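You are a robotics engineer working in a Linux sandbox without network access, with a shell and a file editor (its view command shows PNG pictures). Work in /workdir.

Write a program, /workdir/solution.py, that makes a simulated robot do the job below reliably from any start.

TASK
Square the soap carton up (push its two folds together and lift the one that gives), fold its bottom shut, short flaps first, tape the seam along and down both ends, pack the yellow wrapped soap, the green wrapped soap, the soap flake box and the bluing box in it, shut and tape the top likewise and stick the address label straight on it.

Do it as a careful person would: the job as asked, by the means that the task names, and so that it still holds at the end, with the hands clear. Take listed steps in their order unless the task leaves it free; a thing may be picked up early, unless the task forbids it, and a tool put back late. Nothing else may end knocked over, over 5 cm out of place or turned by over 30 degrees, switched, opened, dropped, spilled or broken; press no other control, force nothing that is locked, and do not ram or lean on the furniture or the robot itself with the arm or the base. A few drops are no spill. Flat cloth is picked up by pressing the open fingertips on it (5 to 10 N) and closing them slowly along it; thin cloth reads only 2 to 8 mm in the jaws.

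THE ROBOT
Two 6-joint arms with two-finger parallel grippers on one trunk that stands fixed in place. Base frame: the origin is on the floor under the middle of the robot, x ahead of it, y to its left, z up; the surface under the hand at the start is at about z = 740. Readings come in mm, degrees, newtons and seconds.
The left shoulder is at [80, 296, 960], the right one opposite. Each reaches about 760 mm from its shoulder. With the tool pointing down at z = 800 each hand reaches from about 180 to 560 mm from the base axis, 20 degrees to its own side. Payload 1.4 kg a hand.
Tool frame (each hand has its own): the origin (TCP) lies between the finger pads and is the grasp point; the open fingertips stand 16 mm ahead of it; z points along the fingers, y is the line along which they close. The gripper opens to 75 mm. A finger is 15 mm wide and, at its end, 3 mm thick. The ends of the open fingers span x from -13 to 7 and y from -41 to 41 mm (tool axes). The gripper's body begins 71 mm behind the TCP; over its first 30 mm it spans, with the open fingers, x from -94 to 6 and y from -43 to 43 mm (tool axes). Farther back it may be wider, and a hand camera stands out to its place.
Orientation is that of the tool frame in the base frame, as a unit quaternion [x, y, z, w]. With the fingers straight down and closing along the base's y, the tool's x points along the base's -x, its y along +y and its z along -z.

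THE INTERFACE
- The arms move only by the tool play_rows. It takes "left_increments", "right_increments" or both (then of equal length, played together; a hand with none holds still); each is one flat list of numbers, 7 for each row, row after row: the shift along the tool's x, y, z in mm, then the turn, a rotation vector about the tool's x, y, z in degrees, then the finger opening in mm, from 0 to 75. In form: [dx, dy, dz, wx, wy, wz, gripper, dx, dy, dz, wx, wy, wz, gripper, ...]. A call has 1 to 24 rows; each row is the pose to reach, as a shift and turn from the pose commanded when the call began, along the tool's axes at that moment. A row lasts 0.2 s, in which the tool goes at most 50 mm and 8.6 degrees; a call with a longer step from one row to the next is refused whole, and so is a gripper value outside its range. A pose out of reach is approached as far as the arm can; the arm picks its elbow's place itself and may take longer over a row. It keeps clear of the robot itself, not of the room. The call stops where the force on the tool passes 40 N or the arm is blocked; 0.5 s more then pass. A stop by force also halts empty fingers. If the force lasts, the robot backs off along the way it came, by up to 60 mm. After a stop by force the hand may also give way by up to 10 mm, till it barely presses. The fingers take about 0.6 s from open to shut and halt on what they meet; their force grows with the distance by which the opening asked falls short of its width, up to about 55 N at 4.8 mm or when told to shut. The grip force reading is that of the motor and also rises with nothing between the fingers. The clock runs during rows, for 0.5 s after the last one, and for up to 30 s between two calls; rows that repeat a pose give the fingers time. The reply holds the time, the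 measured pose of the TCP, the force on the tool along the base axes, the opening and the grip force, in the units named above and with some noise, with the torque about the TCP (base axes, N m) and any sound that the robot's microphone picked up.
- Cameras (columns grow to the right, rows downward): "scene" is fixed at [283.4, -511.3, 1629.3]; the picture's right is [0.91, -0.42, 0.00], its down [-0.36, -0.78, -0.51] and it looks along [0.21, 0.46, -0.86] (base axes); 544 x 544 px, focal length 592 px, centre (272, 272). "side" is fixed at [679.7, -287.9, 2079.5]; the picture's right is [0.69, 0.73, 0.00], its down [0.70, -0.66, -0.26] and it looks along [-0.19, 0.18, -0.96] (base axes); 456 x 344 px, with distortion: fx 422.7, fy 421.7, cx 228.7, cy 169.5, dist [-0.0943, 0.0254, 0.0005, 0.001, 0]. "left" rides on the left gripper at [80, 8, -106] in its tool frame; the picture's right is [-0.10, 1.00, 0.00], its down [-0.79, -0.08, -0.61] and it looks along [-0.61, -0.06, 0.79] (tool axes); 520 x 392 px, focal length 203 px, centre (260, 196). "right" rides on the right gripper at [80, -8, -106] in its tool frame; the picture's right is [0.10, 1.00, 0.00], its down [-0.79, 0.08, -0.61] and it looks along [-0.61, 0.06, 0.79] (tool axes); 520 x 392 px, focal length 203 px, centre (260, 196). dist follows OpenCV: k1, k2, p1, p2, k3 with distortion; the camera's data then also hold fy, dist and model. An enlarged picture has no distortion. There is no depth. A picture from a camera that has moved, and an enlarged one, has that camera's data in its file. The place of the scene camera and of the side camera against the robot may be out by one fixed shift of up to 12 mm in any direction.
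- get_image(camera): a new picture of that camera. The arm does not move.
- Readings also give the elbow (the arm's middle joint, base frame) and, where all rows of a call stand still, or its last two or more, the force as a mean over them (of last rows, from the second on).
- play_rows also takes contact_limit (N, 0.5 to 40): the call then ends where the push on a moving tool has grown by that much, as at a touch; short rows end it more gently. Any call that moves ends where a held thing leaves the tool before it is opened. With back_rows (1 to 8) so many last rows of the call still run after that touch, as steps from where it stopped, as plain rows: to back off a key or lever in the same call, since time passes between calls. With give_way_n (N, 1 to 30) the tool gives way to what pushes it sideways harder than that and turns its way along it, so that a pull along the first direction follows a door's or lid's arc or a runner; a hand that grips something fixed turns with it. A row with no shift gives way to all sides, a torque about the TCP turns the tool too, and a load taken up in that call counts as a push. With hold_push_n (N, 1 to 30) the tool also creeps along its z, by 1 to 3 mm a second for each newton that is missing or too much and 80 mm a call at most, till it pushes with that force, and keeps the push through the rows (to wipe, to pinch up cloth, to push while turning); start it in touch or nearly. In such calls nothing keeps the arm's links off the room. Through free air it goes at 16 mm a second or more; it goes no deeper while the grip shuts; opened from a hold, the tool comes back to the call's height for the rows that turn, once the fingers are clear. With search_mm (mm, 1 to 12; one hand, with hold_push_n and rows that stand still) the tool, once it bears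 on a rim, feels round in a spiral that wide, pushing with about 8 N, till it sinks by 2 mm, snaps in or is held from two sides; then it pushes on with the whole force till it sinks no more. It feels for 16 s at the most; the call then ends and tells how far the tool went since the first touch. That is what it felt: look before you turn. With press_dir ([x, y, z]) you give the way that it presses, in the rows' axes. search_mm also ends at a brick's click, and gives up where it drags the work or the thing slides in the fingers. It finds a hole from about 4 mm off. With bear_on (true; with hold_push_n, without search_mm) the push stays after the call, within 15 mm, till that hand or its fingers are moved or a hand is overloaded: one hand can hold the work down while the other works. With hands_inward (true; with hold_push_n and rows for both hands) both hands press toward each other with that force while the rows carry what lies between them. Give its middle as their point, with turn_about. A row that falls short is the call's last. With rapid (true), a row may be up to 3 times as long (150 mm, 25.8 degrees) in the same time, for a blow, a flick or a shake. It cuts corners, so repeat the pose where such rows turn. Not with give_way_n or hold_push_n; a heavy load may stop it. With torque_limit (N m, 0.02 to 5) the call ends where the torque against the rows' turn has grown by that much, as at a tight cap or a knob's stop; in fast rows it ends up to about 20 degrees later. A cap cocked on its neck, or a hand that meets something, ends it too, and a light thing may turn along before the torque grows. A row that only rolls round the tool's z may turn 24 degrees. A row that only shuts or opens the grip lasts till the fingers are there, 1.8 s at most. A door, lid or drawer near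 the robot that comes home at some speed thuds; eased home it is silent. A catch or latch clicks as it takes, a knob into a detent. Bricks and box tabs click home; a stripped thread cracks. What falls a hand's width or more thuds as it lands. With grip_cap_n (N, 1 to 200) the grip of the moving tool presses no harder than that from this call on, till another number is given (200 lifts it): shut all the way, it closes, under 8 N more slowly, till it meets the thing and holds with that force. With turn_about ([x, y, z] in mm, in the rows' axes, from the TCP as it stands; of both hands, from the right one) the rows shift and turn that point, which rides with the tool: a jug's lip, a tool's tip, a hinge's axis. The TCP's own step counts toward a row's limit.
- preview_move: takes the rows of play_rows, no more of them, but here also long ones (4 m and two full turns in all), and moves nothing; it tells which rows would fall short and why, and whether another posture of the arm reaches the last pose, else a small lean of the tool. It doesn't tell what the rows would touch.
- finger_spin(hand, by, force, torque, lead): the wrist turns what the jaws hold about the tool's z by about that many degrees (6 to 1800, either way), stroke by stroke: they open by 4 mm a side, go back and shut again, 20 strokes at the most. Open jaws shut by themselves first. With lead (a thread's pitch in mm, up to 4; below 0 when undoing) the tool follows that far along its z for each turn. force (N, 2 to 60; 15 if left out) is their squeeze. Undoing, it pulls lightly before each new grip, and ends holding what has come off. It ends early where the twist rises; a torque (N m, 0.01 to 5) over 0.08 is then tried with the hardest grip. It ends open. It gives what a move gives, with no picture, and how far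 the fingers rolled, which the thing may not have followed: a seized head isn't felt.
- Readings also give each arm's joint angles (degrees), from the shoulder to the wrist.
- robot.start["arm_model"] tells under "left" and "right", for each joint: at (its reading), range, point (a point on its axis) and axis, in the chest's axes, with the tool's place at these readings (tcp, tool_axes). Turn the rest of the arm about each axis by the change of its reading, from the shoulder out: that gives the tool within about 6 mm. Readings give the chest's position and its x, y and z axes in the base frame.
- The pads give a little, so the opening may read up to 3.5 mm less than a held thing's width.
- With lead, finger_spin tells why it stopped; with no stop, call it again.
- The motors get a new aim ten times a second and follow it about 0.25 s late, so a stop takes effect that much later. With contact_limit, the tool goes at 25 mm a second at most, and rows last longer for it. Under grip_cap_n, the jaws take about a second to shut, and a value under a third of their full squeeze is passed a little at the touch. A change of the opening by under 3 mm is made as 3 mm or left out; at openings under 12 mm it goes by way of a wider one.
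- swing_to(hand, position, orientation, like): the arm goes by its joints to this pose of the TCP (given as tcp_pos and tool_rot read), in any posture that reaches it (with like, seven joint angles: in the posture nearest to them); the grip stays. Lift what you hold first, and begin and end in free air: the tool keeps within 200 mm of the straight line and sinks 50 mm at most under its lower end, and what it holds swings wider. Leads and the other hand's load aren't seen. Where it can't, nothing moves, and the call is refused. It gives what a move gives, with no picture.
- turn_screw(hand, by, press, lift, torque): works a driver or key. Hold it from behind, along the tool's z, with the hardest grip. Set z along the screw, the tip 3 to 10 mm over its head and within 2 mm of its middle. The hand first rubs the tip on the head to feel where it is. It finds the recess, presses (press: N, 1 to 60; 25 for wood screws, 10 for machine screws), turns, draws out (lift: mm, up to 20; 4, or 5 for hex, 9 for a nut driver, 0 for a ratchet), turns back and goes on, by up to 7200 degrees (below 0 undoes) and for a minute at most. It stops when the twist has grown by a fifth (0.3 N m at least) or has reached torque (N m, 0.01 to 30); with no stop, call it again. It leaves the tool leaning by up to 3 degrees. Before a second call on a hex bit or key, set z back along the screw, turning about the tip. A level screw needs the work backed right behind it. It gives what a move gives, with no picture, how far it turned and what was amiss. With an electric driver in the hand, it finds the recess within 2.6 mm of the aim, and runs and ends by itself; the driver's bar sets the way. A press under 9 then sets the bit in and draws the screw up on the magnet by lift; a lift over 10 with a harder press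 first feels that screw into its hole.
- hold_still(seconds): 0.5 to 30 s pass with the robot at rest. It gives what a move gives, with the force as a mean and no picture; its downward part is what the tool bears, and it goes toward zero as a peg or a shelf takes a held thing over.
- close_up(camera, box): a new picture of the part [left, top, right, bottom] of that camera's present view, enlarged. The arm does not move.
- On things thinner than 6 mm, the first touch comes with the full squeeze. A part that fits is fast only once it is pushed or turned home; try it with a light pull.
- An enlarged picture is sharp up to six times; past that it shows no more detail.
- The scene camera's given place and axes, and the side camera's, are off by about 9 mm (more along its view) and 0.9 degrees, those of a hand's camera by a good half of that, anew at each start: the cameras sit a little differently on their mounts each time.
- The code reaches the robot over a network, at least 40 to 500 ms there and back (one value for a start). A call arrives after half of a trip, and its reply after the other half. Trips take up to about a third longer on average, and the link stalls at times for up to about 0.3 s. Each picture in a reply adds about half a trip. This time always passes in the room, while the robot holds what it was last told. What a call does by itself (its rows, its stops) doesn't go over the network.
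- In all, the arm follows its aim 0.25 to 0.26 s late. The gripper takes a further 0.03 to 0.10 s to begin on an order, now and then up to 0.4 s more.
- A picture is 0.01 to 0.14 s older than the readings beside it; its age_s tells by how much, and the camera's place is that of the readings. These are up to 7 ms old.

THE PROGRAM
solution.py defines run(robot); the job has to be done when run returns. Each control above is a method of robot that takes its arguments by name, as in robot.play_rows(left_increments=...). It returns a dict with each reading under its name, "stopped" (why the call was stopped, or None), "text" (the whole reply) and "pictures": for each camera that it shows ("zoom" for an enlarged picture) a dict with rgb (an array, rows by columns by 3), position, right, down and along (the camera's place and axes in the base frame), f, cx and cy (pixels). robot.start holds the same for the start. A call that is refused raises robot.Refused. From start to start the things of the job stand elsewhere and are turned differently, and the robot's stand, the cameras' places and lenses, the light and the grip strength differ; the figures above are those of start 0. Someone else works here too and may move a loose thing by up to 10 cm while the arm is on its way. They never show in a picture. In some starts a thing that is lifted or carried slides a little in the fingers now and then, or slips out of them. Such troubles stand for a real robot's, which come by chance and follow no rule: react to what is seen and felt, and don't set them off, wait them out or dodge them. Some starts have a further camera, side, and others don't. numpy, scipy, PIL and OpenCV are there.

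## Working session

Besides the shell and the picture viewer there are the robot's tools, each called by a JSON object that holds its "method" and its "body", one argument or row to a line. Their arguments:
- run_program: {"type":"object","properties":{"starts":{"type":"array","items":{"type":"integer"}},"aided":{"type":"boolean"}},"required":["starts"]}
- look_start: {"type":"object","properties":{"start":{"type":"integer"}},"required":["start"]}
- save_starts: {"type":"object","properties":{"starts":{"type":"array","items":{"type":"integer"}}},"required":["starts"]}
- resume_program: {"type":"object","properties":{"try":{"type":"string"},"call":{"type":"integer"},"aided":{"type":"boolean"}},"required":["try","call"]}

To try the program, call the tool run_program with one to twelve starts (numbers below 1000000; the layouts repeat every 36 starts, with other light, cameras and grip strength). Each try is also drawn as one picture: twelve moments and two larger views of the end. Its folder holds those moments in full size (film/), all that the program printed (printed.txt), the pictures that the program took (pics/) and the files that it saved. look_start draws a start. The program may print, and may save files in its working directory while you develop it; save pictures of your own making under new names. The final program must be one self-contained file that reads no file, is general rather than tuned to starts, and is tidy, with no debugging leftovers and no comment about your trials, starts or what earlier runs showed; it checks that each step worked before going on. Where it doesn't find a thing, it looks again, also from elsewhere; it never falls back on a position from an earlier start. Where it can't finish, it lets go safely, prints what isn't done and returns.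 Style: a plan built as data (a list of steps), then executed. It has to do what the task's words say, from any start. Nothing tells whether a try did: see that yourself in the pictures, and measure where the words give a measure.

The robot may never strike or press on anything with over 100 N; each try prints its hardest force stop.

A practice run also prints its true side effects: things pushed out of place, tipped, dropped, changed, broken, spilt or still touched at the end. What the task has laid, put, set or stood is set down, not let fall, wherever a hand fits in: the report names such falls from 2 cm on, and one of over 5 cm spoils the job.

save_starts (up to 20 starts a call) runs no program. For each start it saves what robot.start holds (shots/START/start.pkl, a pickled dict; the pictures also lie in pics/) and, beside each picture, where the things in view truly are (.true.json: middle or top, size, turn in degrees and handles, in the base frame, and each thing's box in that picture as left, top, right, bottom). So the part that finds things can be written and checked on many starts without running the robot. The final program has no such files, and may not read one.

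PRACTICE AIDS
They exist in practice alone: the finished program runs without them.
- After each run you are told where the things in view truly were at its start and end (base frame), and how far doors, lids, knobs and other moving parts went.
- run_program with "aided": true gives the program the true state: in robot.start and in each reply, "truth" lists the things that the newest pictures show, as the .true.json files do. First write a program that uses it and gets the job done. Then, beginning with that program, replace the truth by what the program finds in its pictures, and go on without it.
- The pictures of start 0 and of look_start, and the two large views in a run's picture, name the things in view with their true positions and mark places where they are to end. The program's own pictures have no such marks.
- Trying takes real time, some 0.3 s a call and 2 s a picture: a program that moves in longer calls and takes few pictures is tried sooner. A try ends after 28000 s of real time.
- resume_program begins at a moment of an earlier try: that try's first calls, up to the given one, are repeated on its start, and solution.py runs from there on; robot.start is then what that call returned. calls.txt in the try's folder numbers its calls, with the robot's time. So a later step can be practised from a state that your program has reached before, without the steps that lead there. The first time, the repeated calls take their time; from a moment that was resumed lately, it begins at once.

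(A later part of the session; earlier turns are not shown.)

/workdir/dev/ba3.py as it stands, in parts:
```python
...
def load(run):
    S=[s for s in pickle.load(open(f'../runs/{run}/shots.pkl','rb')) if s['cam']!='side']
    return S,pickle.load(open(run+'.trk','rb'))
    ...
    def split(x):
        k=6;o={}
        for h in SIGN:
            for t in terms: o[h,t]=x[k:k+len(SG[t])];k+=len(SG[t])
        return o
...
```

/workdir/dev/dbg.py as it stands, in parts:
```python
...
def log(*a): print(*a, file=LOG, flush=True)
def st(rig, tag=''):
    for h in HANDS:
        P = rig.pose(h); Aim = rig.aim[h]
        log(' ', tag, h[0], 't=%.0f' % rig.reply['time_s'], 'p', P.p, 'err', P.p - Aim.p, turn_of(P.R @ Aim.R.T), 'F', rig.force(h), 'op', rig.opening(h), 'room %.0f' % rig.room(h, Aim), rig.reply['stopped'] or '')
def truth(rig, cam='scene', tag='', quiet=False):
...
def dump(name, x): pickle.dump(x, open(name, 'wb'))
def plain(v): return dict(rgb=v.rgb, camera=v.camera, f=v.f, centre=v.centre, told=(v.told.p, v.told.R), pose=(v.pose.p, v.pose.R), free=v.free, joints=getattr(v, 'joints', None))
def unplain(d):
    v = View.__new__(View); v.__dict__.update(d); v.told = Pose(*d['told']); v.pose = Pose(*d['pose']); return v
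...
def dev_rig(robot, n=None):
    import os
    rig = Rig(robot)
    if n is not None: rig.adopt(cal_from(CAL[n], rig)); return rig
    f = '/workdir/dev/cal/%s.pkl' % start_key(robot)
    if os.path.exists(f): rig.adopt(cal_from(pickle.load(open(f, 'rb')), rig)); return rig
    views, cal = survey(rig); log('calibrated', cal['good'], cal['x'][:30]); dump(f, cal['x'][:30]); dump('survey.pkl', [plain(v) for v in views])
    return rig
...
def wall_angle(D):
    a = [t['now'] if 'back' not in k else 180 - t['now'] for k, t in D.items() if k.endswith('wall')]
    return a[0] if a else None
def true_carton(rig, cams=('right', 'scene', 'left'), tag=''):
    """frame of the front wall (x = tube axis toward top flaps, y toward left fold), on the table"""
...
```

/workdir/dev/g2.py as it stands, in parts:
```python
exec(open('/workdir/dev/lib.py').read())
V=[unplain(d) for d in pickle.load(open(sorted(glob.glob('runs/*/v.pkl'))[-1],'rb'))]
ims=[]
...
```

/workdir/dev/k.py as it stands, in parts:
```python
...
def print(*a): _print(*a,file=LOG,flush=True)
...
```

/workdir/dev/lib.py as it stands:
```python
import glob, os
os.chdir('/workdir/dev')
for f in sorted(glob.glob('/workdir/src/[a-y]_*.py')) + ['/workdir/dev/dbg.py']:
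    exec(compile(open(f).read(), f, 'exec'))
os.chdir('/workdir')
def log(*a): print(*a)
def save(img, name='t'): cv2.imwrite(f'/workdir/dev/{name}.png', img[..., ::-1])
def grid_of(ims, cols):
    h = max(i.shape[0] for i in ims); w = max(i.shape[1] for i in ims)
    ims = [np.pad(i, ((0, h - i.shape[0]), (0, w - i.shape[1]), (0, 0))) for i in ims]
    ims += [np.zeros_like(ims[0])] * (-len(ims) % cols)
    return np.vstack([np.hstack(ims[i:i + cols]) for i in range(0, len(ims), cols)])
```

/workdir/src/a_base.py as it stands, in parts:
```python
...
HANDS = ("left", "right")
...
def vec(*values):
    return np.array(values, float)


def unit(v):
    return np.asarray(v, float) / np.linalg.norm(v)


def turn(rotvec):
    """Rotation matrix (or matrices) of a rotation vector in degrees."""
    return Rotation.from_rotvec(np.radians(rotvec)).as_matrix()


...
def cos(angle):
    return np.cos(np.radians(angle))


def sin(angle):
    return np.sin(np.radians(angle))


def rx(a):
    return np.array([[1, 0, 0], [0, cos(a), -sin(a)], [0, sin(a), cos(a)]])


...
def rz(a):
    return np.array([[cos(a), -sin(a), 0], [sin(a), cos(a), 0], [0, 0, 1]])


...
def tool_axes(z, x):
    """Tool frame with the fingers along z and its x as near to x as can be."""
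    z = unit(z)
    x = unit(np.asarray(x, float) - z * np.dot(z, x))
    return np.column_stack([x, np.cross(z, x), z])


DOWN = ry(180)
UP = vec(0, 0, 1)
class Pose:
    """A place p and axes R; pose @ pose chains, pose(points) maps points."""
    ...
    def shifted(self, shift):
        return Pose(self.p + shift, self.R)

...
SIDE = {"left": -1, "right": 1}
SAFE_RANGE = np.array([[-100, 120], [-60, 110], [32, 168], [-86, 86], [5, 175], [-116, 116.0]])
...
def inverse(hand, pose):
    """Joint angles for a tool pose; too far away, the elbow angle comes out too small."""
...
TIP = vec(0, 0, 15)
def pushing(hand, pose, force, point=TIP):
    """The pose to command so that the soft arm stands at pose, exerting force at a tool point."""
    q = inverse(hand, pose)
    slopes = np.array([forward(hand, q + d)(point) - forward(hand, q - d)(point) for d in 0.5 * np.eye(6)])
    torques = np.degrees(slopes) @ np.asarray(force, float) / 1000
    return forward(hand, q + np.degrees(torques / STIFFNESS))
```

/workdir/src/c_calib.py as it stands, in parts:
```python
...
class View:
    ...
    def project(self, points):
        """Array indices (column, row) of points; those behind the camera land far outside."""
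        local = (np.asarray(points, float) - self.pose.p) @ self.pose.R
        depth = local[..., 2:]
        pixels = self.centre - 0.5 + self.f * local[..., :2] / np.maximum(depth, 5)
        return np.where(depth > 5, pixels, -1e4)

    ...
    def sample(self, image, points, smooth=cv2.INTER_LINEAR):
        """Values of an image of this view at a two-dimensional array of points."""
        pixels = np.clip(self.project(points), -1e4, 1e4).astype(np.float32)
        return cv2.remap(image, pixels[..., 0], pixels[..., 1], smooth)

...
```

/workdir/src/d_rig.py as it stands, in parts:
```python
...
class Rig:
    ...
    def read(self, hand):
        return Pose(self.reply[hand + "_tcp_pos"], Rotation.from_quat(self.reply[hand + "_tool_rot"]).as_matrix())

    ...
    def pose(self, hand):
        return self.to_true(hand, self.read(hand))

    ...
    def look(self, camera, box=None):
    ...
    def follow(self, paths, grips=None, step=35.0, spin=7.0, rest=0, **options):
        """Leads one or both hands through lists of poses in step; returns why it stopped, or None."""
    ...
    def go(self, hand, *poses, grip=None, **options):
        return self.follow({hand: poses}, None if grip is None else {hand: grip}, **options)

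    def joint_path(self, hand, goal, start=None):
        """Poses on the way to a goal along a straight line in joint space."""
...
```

```bash
cd /workdir
cat dev/k2.py; cat > dev/k3.py <<'EOF'
exec(open('/workdir/dev/lib.py').read())
def room(h,P):
    q=inverse(h,P); r=np.minimum(q-SAFE_RANGE[:,0],SAFE_RANGE[:,1]-q); return r.min(),r.argmin()
def tool(h,c,yaw,al,phi,roll,z):
    s=SIDE[h]  # right: +1 pushes toward +v
    n=vec(0,s,0); t=vec(sin(phi),0,-cos(phi)); zt=n*cos(al)+t*sin(al)
    x={'in':n,'out':-n,'v':np.cross(vec(0,1,0),t),'w':-np.cross(vec(0,1,0),t)}[roll]
    R=rz(yaw)@tool_axes(zt,x)
    return Pose(vec(*c,z)+rz(yaw)@(-124*n)-R@TIP,R)
for h in HANDS:
  for c in ((400,-150),(400,-330),(470,-150),(470,-250),(470,-350),(540,-200),(540,-330)):
    out=[]
    for roll in ('in','out','v','w'):
        best=(-99,)
        for al in (35,45,55):
            for p0 in (60,70,80,90,100):
                r=min(room(h,tool(h,c,yaw,al,p0-a,roll,z)) for yaw in (-8,8) for a,z in ((0,828),(0,880),(45,915),(90,900),(90,830)))
                best=max(best,(round(r[0]),int(r[1])+1,al,p0))
        out.append((roll,best))
    print(h,c,out)
EOF
python3 dev/k3.py
```

```text
exec(open('/workdir/dev/lib.py').read())
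RANGE=SAFE_RANGE.copy(); RANGE[2,0]=35
def room(h,P):
    q=inverse(h,P); return min((q-RANGE[:,0]).min(),(RANGE[:,1]-q).min()),q
def gun(c,hd,s,z,beta):
    t=vec(cos(hd),sin(hd),0); zg=np.cross(UP,t); x=-(t*cos(beta)+UP*sin(beta))
    return Pose(vec(*c,z)+s*t,np.column_stack([x,np.cross(zg,x),zg]))
for flip in (0,1):
  for al in (-30,0,20,35,50):
    T=Pose((-200,35,-5),ry(-al)@DOWN@rz(180*flip))
    res=[]
    for cx in range(300,561,40):
      for cy in range(-400,121,40):
        for hd in range(0,360,15):
            m=99
            for zt in (845,930):
              for s,dz,b in ((-131,-40,85),(131,-40,40),(-125,11,75),(125,11,45)):
                m=min(m,room('right',gun((cx,cy),hd,s,zt+dz,b)@T)[0])
                if m<-15: break
              if m<-15: break
            res.append((round(m),cx,cy,hd))
    res.sort(reverse=True)
    print(flip,al,res[:6], 'pick',[round(room('right',Pose(p,rz(y))@Pose((161,-52,0))@T)[0]) for p,y in (((409,-486,769),10),((511,-511,769),-3))])
left (400, -150) [('in', (-18, 6, 55, 60)), ('out', (7, 4, 35, 60)), ('v', (7, 4, 45, 70)), ('w', (-48, 6, 55, 60))]
left (400, -330) [('in', (-34, 6, 55, 100)), ('out', (5, 4, 35, 90)), ('v', (7, 3, 35, 90)), ('w', (-42, 6, 45, 60))]
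left (470, -150) [('in', (-15, 6, 55, 80)), ('out', (-8, 4, 35, 80)), ('v', (-11, 4, 45, 90)), ('w', (-52, 6, 45, 60))]
left (470, -250) [('in', (-23, 6, 55, 100)), ('out', (-2, 4, 35, 90)), ('v', (-7, 4, 35, 100)), ('w', (-48, 6, 35, 60))]
left (470, -350) [('in', (-31, 6, 45, 100)), ('out', (-26, 3, 35, 100)), ('v', (-45, 3, 35, 100)), ('w', (-51, 6, 35, 70))]
left (540, -200) [('in', (-16, 6, 45, 100)), ('out', (-8, 4, 35, 100)), ('v', (-43, 3, 35, 100)), ('w', (-56, 6, 35, 70))]
left (540, -330) [('in', (-43, 3, 35, 100)), ('out', (-61, 3, 35, 100)), ('v', (-86, 3, 35, 100)), ('w', (-58, 6, 55, 100))]
right (400, -150) [('in', (-8, 4, 35, 80)), ('out', (-22, 4, 45, 70)), ('v', (-16, 4, 35, 80)), ('w', (-44, 6, 35, 70))]
right (400, -330) [('in', (-43, 4, 55, 90)), ('out', (-41, 6, 55, 80)), ('v', (-54, 4, 55, 80)), ('w', (-28, 6, 55, 80))]
right (470, -150) [('in', (-16, 4, 55, 80)), ('out', (-26, 4, 45, 80)), ('v', (-27, 4, 45, 90)), ('w', (-52, 6, 35, 70))]
right (470, -250) [('in', (-27, 4, 55, 90)), ('out', (-33, 4, 45, 90)), ('v', (-44, 4, 55, 90)), ('w', (-48, 6, 45, 80))]
right (470, -350) [('in', (-57, 4, 55, 100)), ('out', (-50, 4, 55, 90)), ('v', (-72, 4, 55, 100)), ('w', (-63, 4, 55, 100))]
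right (540, -200) [('in', (-30, 3, 55, 100)), ('out', (-38, 4, 45, 100)), ('v', (-50, 3, 55, 100)), ('w', (-56, 6, 35, 100))]
right (540, -330) [('in', (-84, 4, 55, 100)), ('out', (-55, 4, 55, 100)), ('v', (-97, 4, 55, 100)), ('w', (-53, 6, 55, 100))]
```

```bash
cd /workdir && cat >> dev/dbg.py <<'EOF'
def true_box(rig, cams=('scene', 'right', 'left'), tag=''):
    """box frame: origin mid-tube, x toward the top flaps, y toward the left wall, z toward the back wall"""
    D = {}
    for cam in cams:
        for k, t in truth(rig, cam, quiet=True).items(): D.setdefault(k, t)
        K = box_of(D)
        if K is not None: break
    if K is None: log('  BOX not seen', tag); return None, D
    a = wall_angle(D)
    log('  BOX', tag, K.p, 'top', np.round(K.R[:, 0] * 100), 'left', np.round(K.R[:, 1] * 100), 'walls', a, {''.join(w[0] for w in k.split()): t['now'] for k, t in sorted(D.items()) if 'flap' in k and abs(t['now']) > 1})
    return K, D
def box_of(D):
    us = [-np.array(t['axis']) for k, t in D.items() if k.endswith('wall')]
    sg = {'front bottom flap': 1, 'front top flap': -1, 'back bottom flap': -1, 'back top flap': 1}
    vs = [s * np.array(D[k]['axis']) for k, s in sg.items() if k in D]
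    if not us or not vs: return None
    u = unit(np.mean(us, 0)); v = unit(np.mean(vs, 0)); v = unit(v - u * (u @ v)); R = np.column_stack([u, v, np.cross(u, v)])
    a = wall_angle(D); d = R @ vec(0, -cos(a), sin(a)); n = R @ vec(0, sin(a), cos(a)); w = R[:, 2]
    offs = {'soap carton': -85 * d - 1.75 * w, 'back wall': 85 * d + 1.75 * w, 'left wall': 120 * v + 1.75 * n, 'right wall': -120 * v - 1.75 * n}
    return Pose(np.mean([np.array(D[k]['centre']) - o for k, o in offs.items() if k in D], 0), R)
def best_of(options, score):
    s = [score(o) for o in options]; i = int(np.argmax(s)); log('  best', options[i], round(s[i], 1)); return options[i]
EOF
cat > dev/sq.py <<'EOF'
def square(rig,C,shift=60):
    PF=vec(0,7.7,3); NF=vec(0,cos(20),sin(20)); spin={'left':0,'right':0}
    def at(h,v,z,lean,point):
        R=C.R@rx(lean)@DOWN; R=R@turn(spin[h]*NF*vec(1,SIDE[h],1))
        return Pose(C((0,v,z))-R@point,R)
    L=lambda v,z,lean,F=(0,0,0): pushing('left',at('left',v,z,lean,TIP),C.R@vec(*F))
    R=lambda v,z,lean,F=(0,0,0): pushing('right',at('right',v,z,lean,PF),C.R@vec(*F),PF)
    ll,rl,h=-32,0,36
    rig.follow({'left':rig.joint_path('left',L(135,120,ll))+[L(135,8,ll)],'right':rig.joint_path('right',R(-308,120,rl))+[R(-308,20,rl)]},{'left':0,'right':0})
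    rig.follow({'left':[L(128,2,ll),L(122,0,ll,(0,-6,-8)),L(122,0,ll,(0,-7,-12)),L(122,0,ll,(0,-7,-12))],'right':[R(-297,13,rl,(0,0,-2)),R(-290,13,rl,(0,4,-1)),R(-290,13,rl,(0,7,0)),R(-288,h,rl,(0,8,2))]},step=8)
    F=22
    rig.follow({'left':[L(122,0,ll,(0,-F*.9,-12))],'right':[R(-286,h,rl,(0,F,0))]},step=10,spin=3,rest=1)
    def corner(b,th,push,along=0):
        spin['right']=np.interp(th,(20,70),(0,S))
        return R(b-170*cos(th)-3*sin(th),7.5+170*sin(th),np.interp(th,(35,65,90,135),(0,-25,-28,-36)),(0,push*cos(th)+along*sin(th),-push*sin(th)+along*cos(th)))
    def sc(s):
        nonlocal S; S=s
        return min(15,min(rig.room('right',corner(-114-shift,t,0)) for t in (70,90,110,135)))-abs(s)/20
    S=0; S=best_of(range(-60,61,10),sc)
    lp,rp=[],[]
    for th in range(15,91,5):
        f=np.interp(th,(10,25,45,90),(20,13,6,3)); d=np.interp(th,(55,90),(0,shift))
        lp.append(L(124-d+np.interp(th,(45,55),(0,5)),np.interp(th,(45,55),(0,11)),ll,(0,-f*cos(th)-1.5,np.interp(th,(40,50),(-6,0))))); rp.append(corner(-114-d,th,f,1.3))
    rig.follow({'left':lp,'right':rp+[corner(-114-shift,90,6,1.3)]},step=14,spin=4); st(rig,'90')
    rig.go('left',L(140-shift,15,ll),L(180,120,ll),L(300,160,-10))
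    rig.go('right',*[corner(-114-shift,t,5,1.3) for t in np.linspace(95,137,8)],step=14); st(rig,'top')
    rig.reply=rig.robot.hold_still(seconds=7)
    rig.go('right',*[corner(-114-shift,t,3,0) for t in np.linspace(137,88,8)],corner(-114-shift,88,0).shifted((0,-15,25)),step=20)
    rig.go('right',Pose(C((0,-260-shift,200)),DOWN))
def pinch_pose(K,h,u,w,al,phi,gap=0,F=0,up=0):
    """closed tips on a short wall; phi: 0 = fingers lean from above, 90 = from the robot's side"""
    v=K.R[:,1]; n=SIDE[h]*v; fwd=np.cross(v,UP); t=fwd*sin(phi)-UP*cos(phi)
    R=tool_axes(n*cos(al)+t*sin(al),np.cross(v,t))
    P=Pose(K((u,0,w))-n*(123.5+gap+1.5)-R@TIP,R)
    return pushing(h,P,F*n+up*UP)
EOF
cat > dev/e14.py <<'EOF'
def run(robot):
    rig=dev_rig(robot)
    C,a,D=true_carton(rig,('scene','right'))
    square(rig,C,40)
    K,D=true_box(rig,tag='squared')
    P=lambda dz=0,**k: {h:[pinch_pose(K,h,-36,0,50,50,**k).shifted((0,0,dz))] for h in HANDS}
    rig.follow({h:rig.joint_path(h,p[0]) for h,p in P(60,gap=50).items()})
    rig.follow(P(gap=12),rest=1); st(rig,'near')
    rig.follow(P(F=4),step=8,rest=1); st(rig,'pinch'); true_box(rig)
    for dz in (30,60,100):
        rig.follow(P(dz,F=4,up=.6),step=10,rest=2); st(rig,f'up{dz}'); true_box(rig)
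    rig.follow(P(100,F=2.5,up=.6),step=10,rest=5); st(rig,'light'); true_box(rig)
EOF
./mk dev/sq.py dev/e14.py
```

```text
15:10:22
```

{"method": "run_program", "body": {
  "starts": [0],
  "aided": true
}}

```text
start 0: the program ran to its end; ended at 60 s after 25 calls; force stops 0; side effects: soap carton left bottom is still touched; soap carton right bottom is still touched; picture: runs/026_start0/film.png
truly, at the start (base frame, mm): soap carton middle [400.0, -65.0, 742.0], turned -90.0 degrees; wrapped soap middle [345.0, 318.0, 759.0], turned -5.0 degrees; soap carton inside top [355.0, -65.0, 828.0], turned -90.0 degrees; wrapped soap middle [252.0, 228.0, 759.0], turned -19.0 degrees; soap flake box middle [425.0, 140.0, 759.0], turned 0.0 degrees; bluing box middle [449.0, 272.0, 756.0], turned -96.0 degrees; address label middle [545.0, 195.0, 815.0], turned -90.0 degrees; soap carton left bottom flap middle [310.0, -30.0, 749.0], turned to 0.0 degrees (shut 90.0, open 0.0); soap carton front bottom flap middle [306.0, -65.0, 742.0], turned to 0.0 degrees (shut 90.0, open 0.0); soap carton left wall middle [400.0, -30.0, 749.0], turned to 2.0 degrees (shut 90.0, open 0.0); soap carton left top flap middle [490.0, -30.0, 749.0], turned to 0.0 degrees (shut 90.0, open 0.0); soap carton back bottom flap middle [306.0, -235.0, 752.0], turned to 0.0 degrees (shut 90.0, open 0.0); soap carton front top flap middle [494.0, -65.0, 742.0], turned to 0.0 degrees (shut 90.0, open 0.0); soap carton back wall middle [400.0, -235.0, 752.0], turned to 178.0 degrees (shut 90.0, open 0.0); soap carton right bottom flap middle [310.0, -270.0, 745.0], turned to -0.0 degrees (shut 90.0, open 0.0); label feeder middle [571.0, 195.0, 777.0], turned -90.0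 degrees
truly, at the end (base frame, mm): soap carton middle [340.0, -87.0, 826.0], turned -89.0 degrees; wrapped soap middle [345.0, 318.0, 759.0], turned -5.0 degrees; soap carton inside top [354.0, -83.0, 922.0], turned -89.0 degrees; wrapped soap middle [252.0, 228.0, 759.0], turned -19.0 degrees; soap flake box middle [425.0, 140.0, 759.0], turned 0.0 degrees; bluing box middle [449.0, 272.0, 756.0], turned -96.0 degrees; address label middle [545.0, 195.0, 815.0], turned -90.0 degrees; soap carton right bottom flap middle [320.0, -213.0, 954.0], turned to 0.5 degrees (shut 90.0, open 0.0); soap carton left bottom flap middle [314.0, 30.0, 944.0], turned to 0.0 degrees (shut 90.0, open 0.0); soap carton left wall middle [387.0, 30.0, 891.0], turned to 83.9 degrees (shut 90.0, open 0.0); soap carton right wall middle [394.0, -214.0, 901.0], turned to 83.9 degrees (shut 90.0, open 0.0); soap carton left top flap middle [461.0, 29.0, 839.0], turned to -0.0 degrees (shut 90.0, open 0.0); soap carton right top flap middle [466.0, -214.0, 849.0], turned to -0.0 degrees (shut 90.0, open 0.0); soap carton back bottom flap middle [365.0, -96.0, 1021.0], turned to -0.0 degrees (shut 90.0, open 0.0); soap carton front bottom flap middle [264.0, -87.0, 881.0], turned to 0.1 degrees (shut 90.0, open 0.0); soap carton back wall middle [441.0, -97.0, 967.0], turned to 96.2 degrees (shut 90.0, open 0.0)
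truly, parts that move: soap carton left bottom flap turns from 90 (shut) to 0 (open) degrees: 0 at the start, 0 to 0 on the way, 0 at the end; soap carton front bottom flap turns from 90 (shut) to 0 (open) degrees: 0 at the start, 0 to 0.1 on the way, 0.1 at the end; soap carton left wall turns from 90 (shut) to 0 (open) degrees: 2 at the start, 2 to 132.3 on the way, 83.9 at the end; soap carton left top flap turns from 90 (shut) to 0 (open) degrees: 0 at the start, 0 to 0 on the way, -0 at the end; soap carton back bottom flap turns from 90 (shut) to 0 (open) degrees: 0 at the start, 0 to 0 on the way, -0 at the end; soap carton front top flap turns from 90 (shut) to 0 (open) degrees: 0 at the start, 0 to 0.1 on the way, 0.1 at the end; soap carton back wall turns from 90 (shut) to 0 (open) degrees: 178 at the start, 47.7 to 178 on the way, 96.2 at the end; soap carton right bottom flap turns from 90 (shut) to 0 (open) degrees: -0 at the start, -0 to 0.5 on the way, 0.5 at the end
```

```bash
cd /workdir && ./last; cut -c1-60 runs/026_start0/calls.txt | head -30
```

```text
15:12:28
runs/026_start0
  CARTON  [400.0, -65.0, 742.0] -90.0 0 walls 2.0 {}
  best -30 13.5
  90 l t=21 p [395.7  36.3 758.8] err [-5.1 10.7 -8.4] [2.9 1.2 0.7] F [-2.3  3.6 -0.6] op 0.0 room 58 
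  90 r t=21 p [ 394.7 -227.7  918.7] err [ 4.4 -9.  12.6] [-2.6 -2.4 -0.8] F [ 0.  -2.2  6.4] op 0.0 room 42 
  top l t=27 p [398.9 236.6 912.6] err [-1.1 -1.  -2.1] [ 0.1  0.3 -0.3] F [-0.3 -0.5 -1.2] op 0.0 room 19 
  top r t=27 p [ 394.2 -114.5  864.1] err [ 2.6 -1.6  5.2] [-0.2 -0.9  0.1] F [-3.3 -5.5  0.7] op 0.0 room 25 
  BOX squared [398.  -91.6 828.6] top [100.   0.   0.] left [  0. 100.   0.] walls 86.1 {}
  near l t=47 p [350.   56.3 833.7] err [-3.2  1.2 -2.3] [0.3 0.5 0.3] F [-1.5  1.2  2.5] op 0.0 room 15 
  near r t=47 p [ 352.7 -237.7  834.9] err [-0.5  0.6 -1.1] [0.3 0.3 0.1] F [-0.1 -0.9  2.2] op 0.0 room 11 
  pinch l t=49 p [352.9  39.9 842.6] err [ 2.1 12.1 -6. ] [1.6 0.6 1.7] F [-2.8  6.4  1.9] op 0.0 room 17 
  pinch r t=49 p [ 349.8 -226.   834.1] err [  4.8 -12.1  -5.1] [-2.3 -0.2 -2.9] F [ 1.7 -7.3 -1.4] op 0.0 room 10 
  BOX  [400.  -92.2 828.5] top [100.   1.   0.] left [ -1. 100.   0.] walls 85.5 {}
  up30 l t=52 p [351.   40.8 866.9] err [ -1.8  14.8 -15.7] [3.2 2.1 2.3] F [-0.3  4.4 -3.7] op 0.0 room 19 
  up30 r t=52 p [ 353.8 -224.6  867.8] err [  7.2 -11.2  -3.5] [-2.7 -0.8 -2.8] F [-1.6 -4.2 -3. ] op 0.0 room 12 
  BOX  [400.  -90.2 850. ] top [ 99.   3. -13.] left [ -4. 100.  -4.] walls 84.0 {}
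  up60 l t=54 p [351.6  40.9 895.2] err [ -1.2  14.9 -17.5] [3.5 2.2 2.4] F [-0.2  5.1 -3.6] op 0.0 room 22 
  up60 r t=54 p [ 353.6 -224.8  897.9] err [  7.  -11.3  -3.3] [-2.7 -0.8 -2.8] F [-0.1 -4.1 -3.7] op 0.0 room 16 
  BOX  [397.5 -91.  870. ] top [ 96.   1. -29.] left [ -3. 100.  -5.] walls 83.9 {}
  up100 l t=57 p [352.   41.  934.7] err [ -0.8  14.9 -17.9] [3.5 2.3 2.3] F [-0.   4.9 -3.3] op 0.0 room 27 
  up100 r t=57 p [ 353.7 -224.5  937.3] err [  7.  -11.   -3.9] [-2.7 -0.5 -2.8] F [ 0.  -3.6 -3.5] op 0.0 room 22 
  BOX  [390.5 -92.2 895.8] top [ 82.   0. -57.] left [ -3. 100.  -5.] walls 83.9 {}
  light l t=60 p [352.9  41.7 936.1] err [ -1.   10.  -11.7] [2.5 1.5 1.4] F [ 0.8  0.9 -1.4] op 0.0 room 26 
  light r t=60 p [ 354.7 -225.6  937.9] err [ 4.9 -7.6 -2.1] [-1.9 -0.5 -1.9] F [-1.5  0.2 -1.4] op 0.0 room 22 
  BOX  [390.5 -92.  896.2] top [ 81.   0. -58.] left [ -3. 100.  -4.] walls 83.9 {}
1 0.3 s get_image
2 6.2 s play_rows
3 7.5 s play_rows
4 10.9 s play_rows
5 13.3 s play_rows
6 19.6 s play_rows
7 20.7 s play_rows
8 23.4 s play_rows
9 27.2 s play_rows
10 35.1 s hold_still
11 38.2 s play_rows
12 40.3 s play_rows
13 40.6 s get_image
14 45.5 s play_rows
15 47.1 s play_rows
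16 49.0 s play_rows
17 49.4 s get_image
18 51.7 s play_rows
19 52.1 s get_image
20 54.1 s play_rows
21 54.5 s get_image
22 56.9 s play_rows
23 57.2 s get_image
24 59.5 s play_rows
25 59.8 s get_image
```

```bash
cd /workdir
cat > dev/e15.py <<'EOF'
def run(robot):
    rig=dev_rig(robot); V=[]
    S=rig.look('scene')
    X=vec(470,-150,940); ray=unit(X-S.pose.p)
    for name,ax in (('x',0),('y',1)):
        opts=[]
        for a in range(0,360,10):
            for sg in (1,-1):
                e=unit(np.cross(ray,UP)); z=turn(a*ray)@e
                R=tool_axes(z,sg*ray if ax==0 else np.cross(sg*ray,z)); P=Pose(X-R@vec(-20,0,-50),R)
                opts.append((rig.room('left',P),P))
        r,P=max(opts,key=lambda o:o[0]); log(name,r)
        for g in (75,0):
            rig.go('left',*rig.joint_path('left',P),grip=g,rest=4)
            u=S.project(X); k=175*S.f/np.linalg.norm(X-S.pose.p)
            v=rig.look('scene',(u[0]-k,u[1]-k,u[0]+k,u[1]+k)); T=rig.pose('left'); V.append((plain(v),T.p,T.R,ax))
    dump('v.pkl',V)
EOF
./mk dev/e15.py
```

```text
15:14:14
```

{"method": "run_program", "body": {
  "starts": [0],
  "aided": true
}}

```text
start 0: the program ran to its end; ended at 10 s after 9 calls; force stops 0; side effects: none; picture: runs/027_start0/film.png
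truly, at the start (base frame, mm): soap carton middle [400.0, -65.0, 742.0], turned -90.0 degrees; wrapped soap middle [345.0, 318.0, 759.0], turned -5.0 degrees; soap carton inside top [355.0, -65.0, 828.0], turned -90.0 degrees; wrapped soap middle [252.0, 228.0, 759.0], turned -19.0 degrees; soap flake box middle [425.0, 140.0, 759.0], turned 0.0 degrees; bluing box middle [449.0, 272.0, 756.0], turned -96.0 degrees; address label middle [545.0, 195.0, 815.0], turned -90.0 degrees; soap carton left bottom flap middle [310.0, -30.0, 749.0], turned to 0.0 degrees (shut 90.0, open 0.0); soap carton front bottom flap middle [306.0, -65.0, 742.0], turned to 0.0 degrees (shut 90.0, open 0.0); soap carton left wall middle [400.0, -30.0, 749.0], turned to 2.0 degrees (shut 90.0, open 0.0); soap carton left top flap middle [490.0, -30.0, 749.0], turned to 0.0 degrees (shut 90.0, open 0.0); soap carton back bottom flap middle [306.0, -235.0, 752.0], turned to 0.0 degrees (shut 90.0, open 0.0); soap carton front top flap middle [494.0, -65.0, 742.0], turned to 0.0 degrees (shut 90.0, open 0.0); soap carton back wall middle [400.0, -235.0, 752.0], turned to 178.0 degrees (shut 90.0, open 0.0); soap carton right bottom flap middle [310.0, -270.0, 745.0], turned to -0.0 degrees (shut 90.0, open 0.0); label feeder middle [571.0, 195.0, 777.0], turned -90.0 degrees
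truly, at the end (base frame, mm): soap carton middle [400.0, -65.0, 742.0], turned -90.0 degrees; wrapped soap middle [345.0, 318.0, 759.0], turned -5.0 degrees; soap carton inside top [355.0, -65.0, 828.0], turned -90.0 degrees; wrapped soap middle [252.0, 228.0, 759.0], turned -19.0 degrees; soap flake box middle [425.0, 140.0, 759.0], turned 0.0 degrees; bluing box middle [449.0, 272.0, 756.0], turned -96.0 degrees; address label middle [545.0, 195.0, 815.0], turned -90.0 degrees; soap carton left top flap middle [490.0, -30.0, 749.0], turned to 0.0 degrees (shut 90.0, open 0.0); soap carton left wall middle [400.0, -30.0, 749.0], turned to 2.0 degrees (shut 90.0, open 0.0); soap carton left bottom flap middle [310.0, -30.0, 749.0], turned to 0.0 degrees (shut 90.0, open 0.0); soap carton front top flap middle [494.0, -65.0, 742.0], turned to 0.0 degrees (shut 90.0, open 0.0); label feeder middle [571.0, 195.0, 777.0], turned -90.0 degrees; soap carton front bottom flap middle [306.0, -65.0, 742.0], turned to 0.0 degrees (shut 90.0, open 0.0); soap carton back bottom flap middle [306.0, -235.0, 752.0], turned to 0.0 degrees (shut 90.0, open 0.0); soap carton back wall middle [400.0, -235.0, 752.0], turned to 178.0 degrees (shut 90.0, open 0.0); soap carton back top flap middle [494.0, -235.0, 752.0], turned to 0.0 degrees (shut 90.0, open 0.0)
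truly, parts that move: soap carton left bottom flap turns from 90 (shut) to 0 (open) degrees: 0 at the start, 0 to 0 on the way, 0 at the end; soap carton front bottom flap turns from 90 (shut) to 0 (open) degrees: 0 at the start, 0 to 0 on the way, 0 at the end; soap carton left wall turns from 90 (shut) to 0 (open) degrees: 2 at the start, 2 to 2 on the way, 2 at the end; soap carton left top flap turns from 90 (shut) to 0 (open) degrees: 0 at the start, 0 to 0 on the way, 0 at the end; soap carton back bottom flap turns from 90 (shut) to 0 (open) degrees: 0 at the start, 0 to 0 on the way, 0 at the end; soap carton front top flap turns from 90 (shut) to 0 (open) degrees: 0 at the start, 0 to 0 on the way, 0 at the end; soap carton back wall turns from 90 (shut) to 0 (open) degrees: 178 at the start, 178 to 178 on the way, 178 at the end; soap carton right bottom flap turns from 90 (shut) to 0 (open) degrees: -0 at the start, -0 to -0 on the way, -0 at the end
```

```bash
cd /workdir && ./last; cat > dev/g3.py <<'EOF'
exec(open('/workdir/dev/lib.py').read())
V=pickle.load(open(sorted(glob.glob('runs/*/v.pkl'))[-1],'rb')); ims=[]
for d,p,R,ax in V:
    v=unplain(d); T=Pose(p,R); s=0.5
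    a=np.arange(-130,130,s); z=np.arange(-220,30,s); A,Z=np.meshgrid(a,z)
    G=np.stack([A*0-15,A,Z],-1) if ax==0 else np.stack([A,A*0,Z],-1)
    im=v.sample(v.rgb,T(G),cv2.INTER_CUBIC); im=(255*(im/255)**.55).astype(np.uint8)
    for k in range(-120,130,20):
        cv2.line(im,(int((k+130)/s),0),(int((k+130)/s),len(z)),(0,255,0) if k==0 else (0,160,255),1); cv2.putText(im,str(k),(int((k+130)/s)+1,10),0,.35,(255,255,0))
    for k in range(-200,30,20):
        cv2.line(im,(0,int((k+220)/s)),(len(a),int((k+220)/s)),(0,255,0) if k==0 else (0,160,255),1); cv2.putText(im,str(k),(0,int((k+220)/s)-2),0,.35,(255,255,0))
    ims.append(im)
save(cv2.resize(grid_of(ims,2),None,fx=1.3,fy=1.3))
EOF
python3 dev/g3.py
```

```text
15:15:09
runs/027_start0
x 56.082097954264455
STOP ['left hand out of reach, approached as far as the arm can: row 10 (row 10: the arm would meet the other arm; short by 30.0 mm and 6.0 degrees)']
STOP ['left hand out of reach, approached as far as the arm can: row 1 (row 1: the arm would meet the other arm; short by 23.0 mm and 5.0 degrees)']
y 52.544670186658735
STOP ['left hand out of reach, approached as far as the arm can: row 1 (row 1: the arm would meet the other arm; short by 20.0 mm and 6.0 degrees)']
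STOP ['left hand out of reach, approached as far as the arm can: row 1 (row 1: the arm would meet the other arm; short by 20.0 mm and 5.0 degrees)']
```

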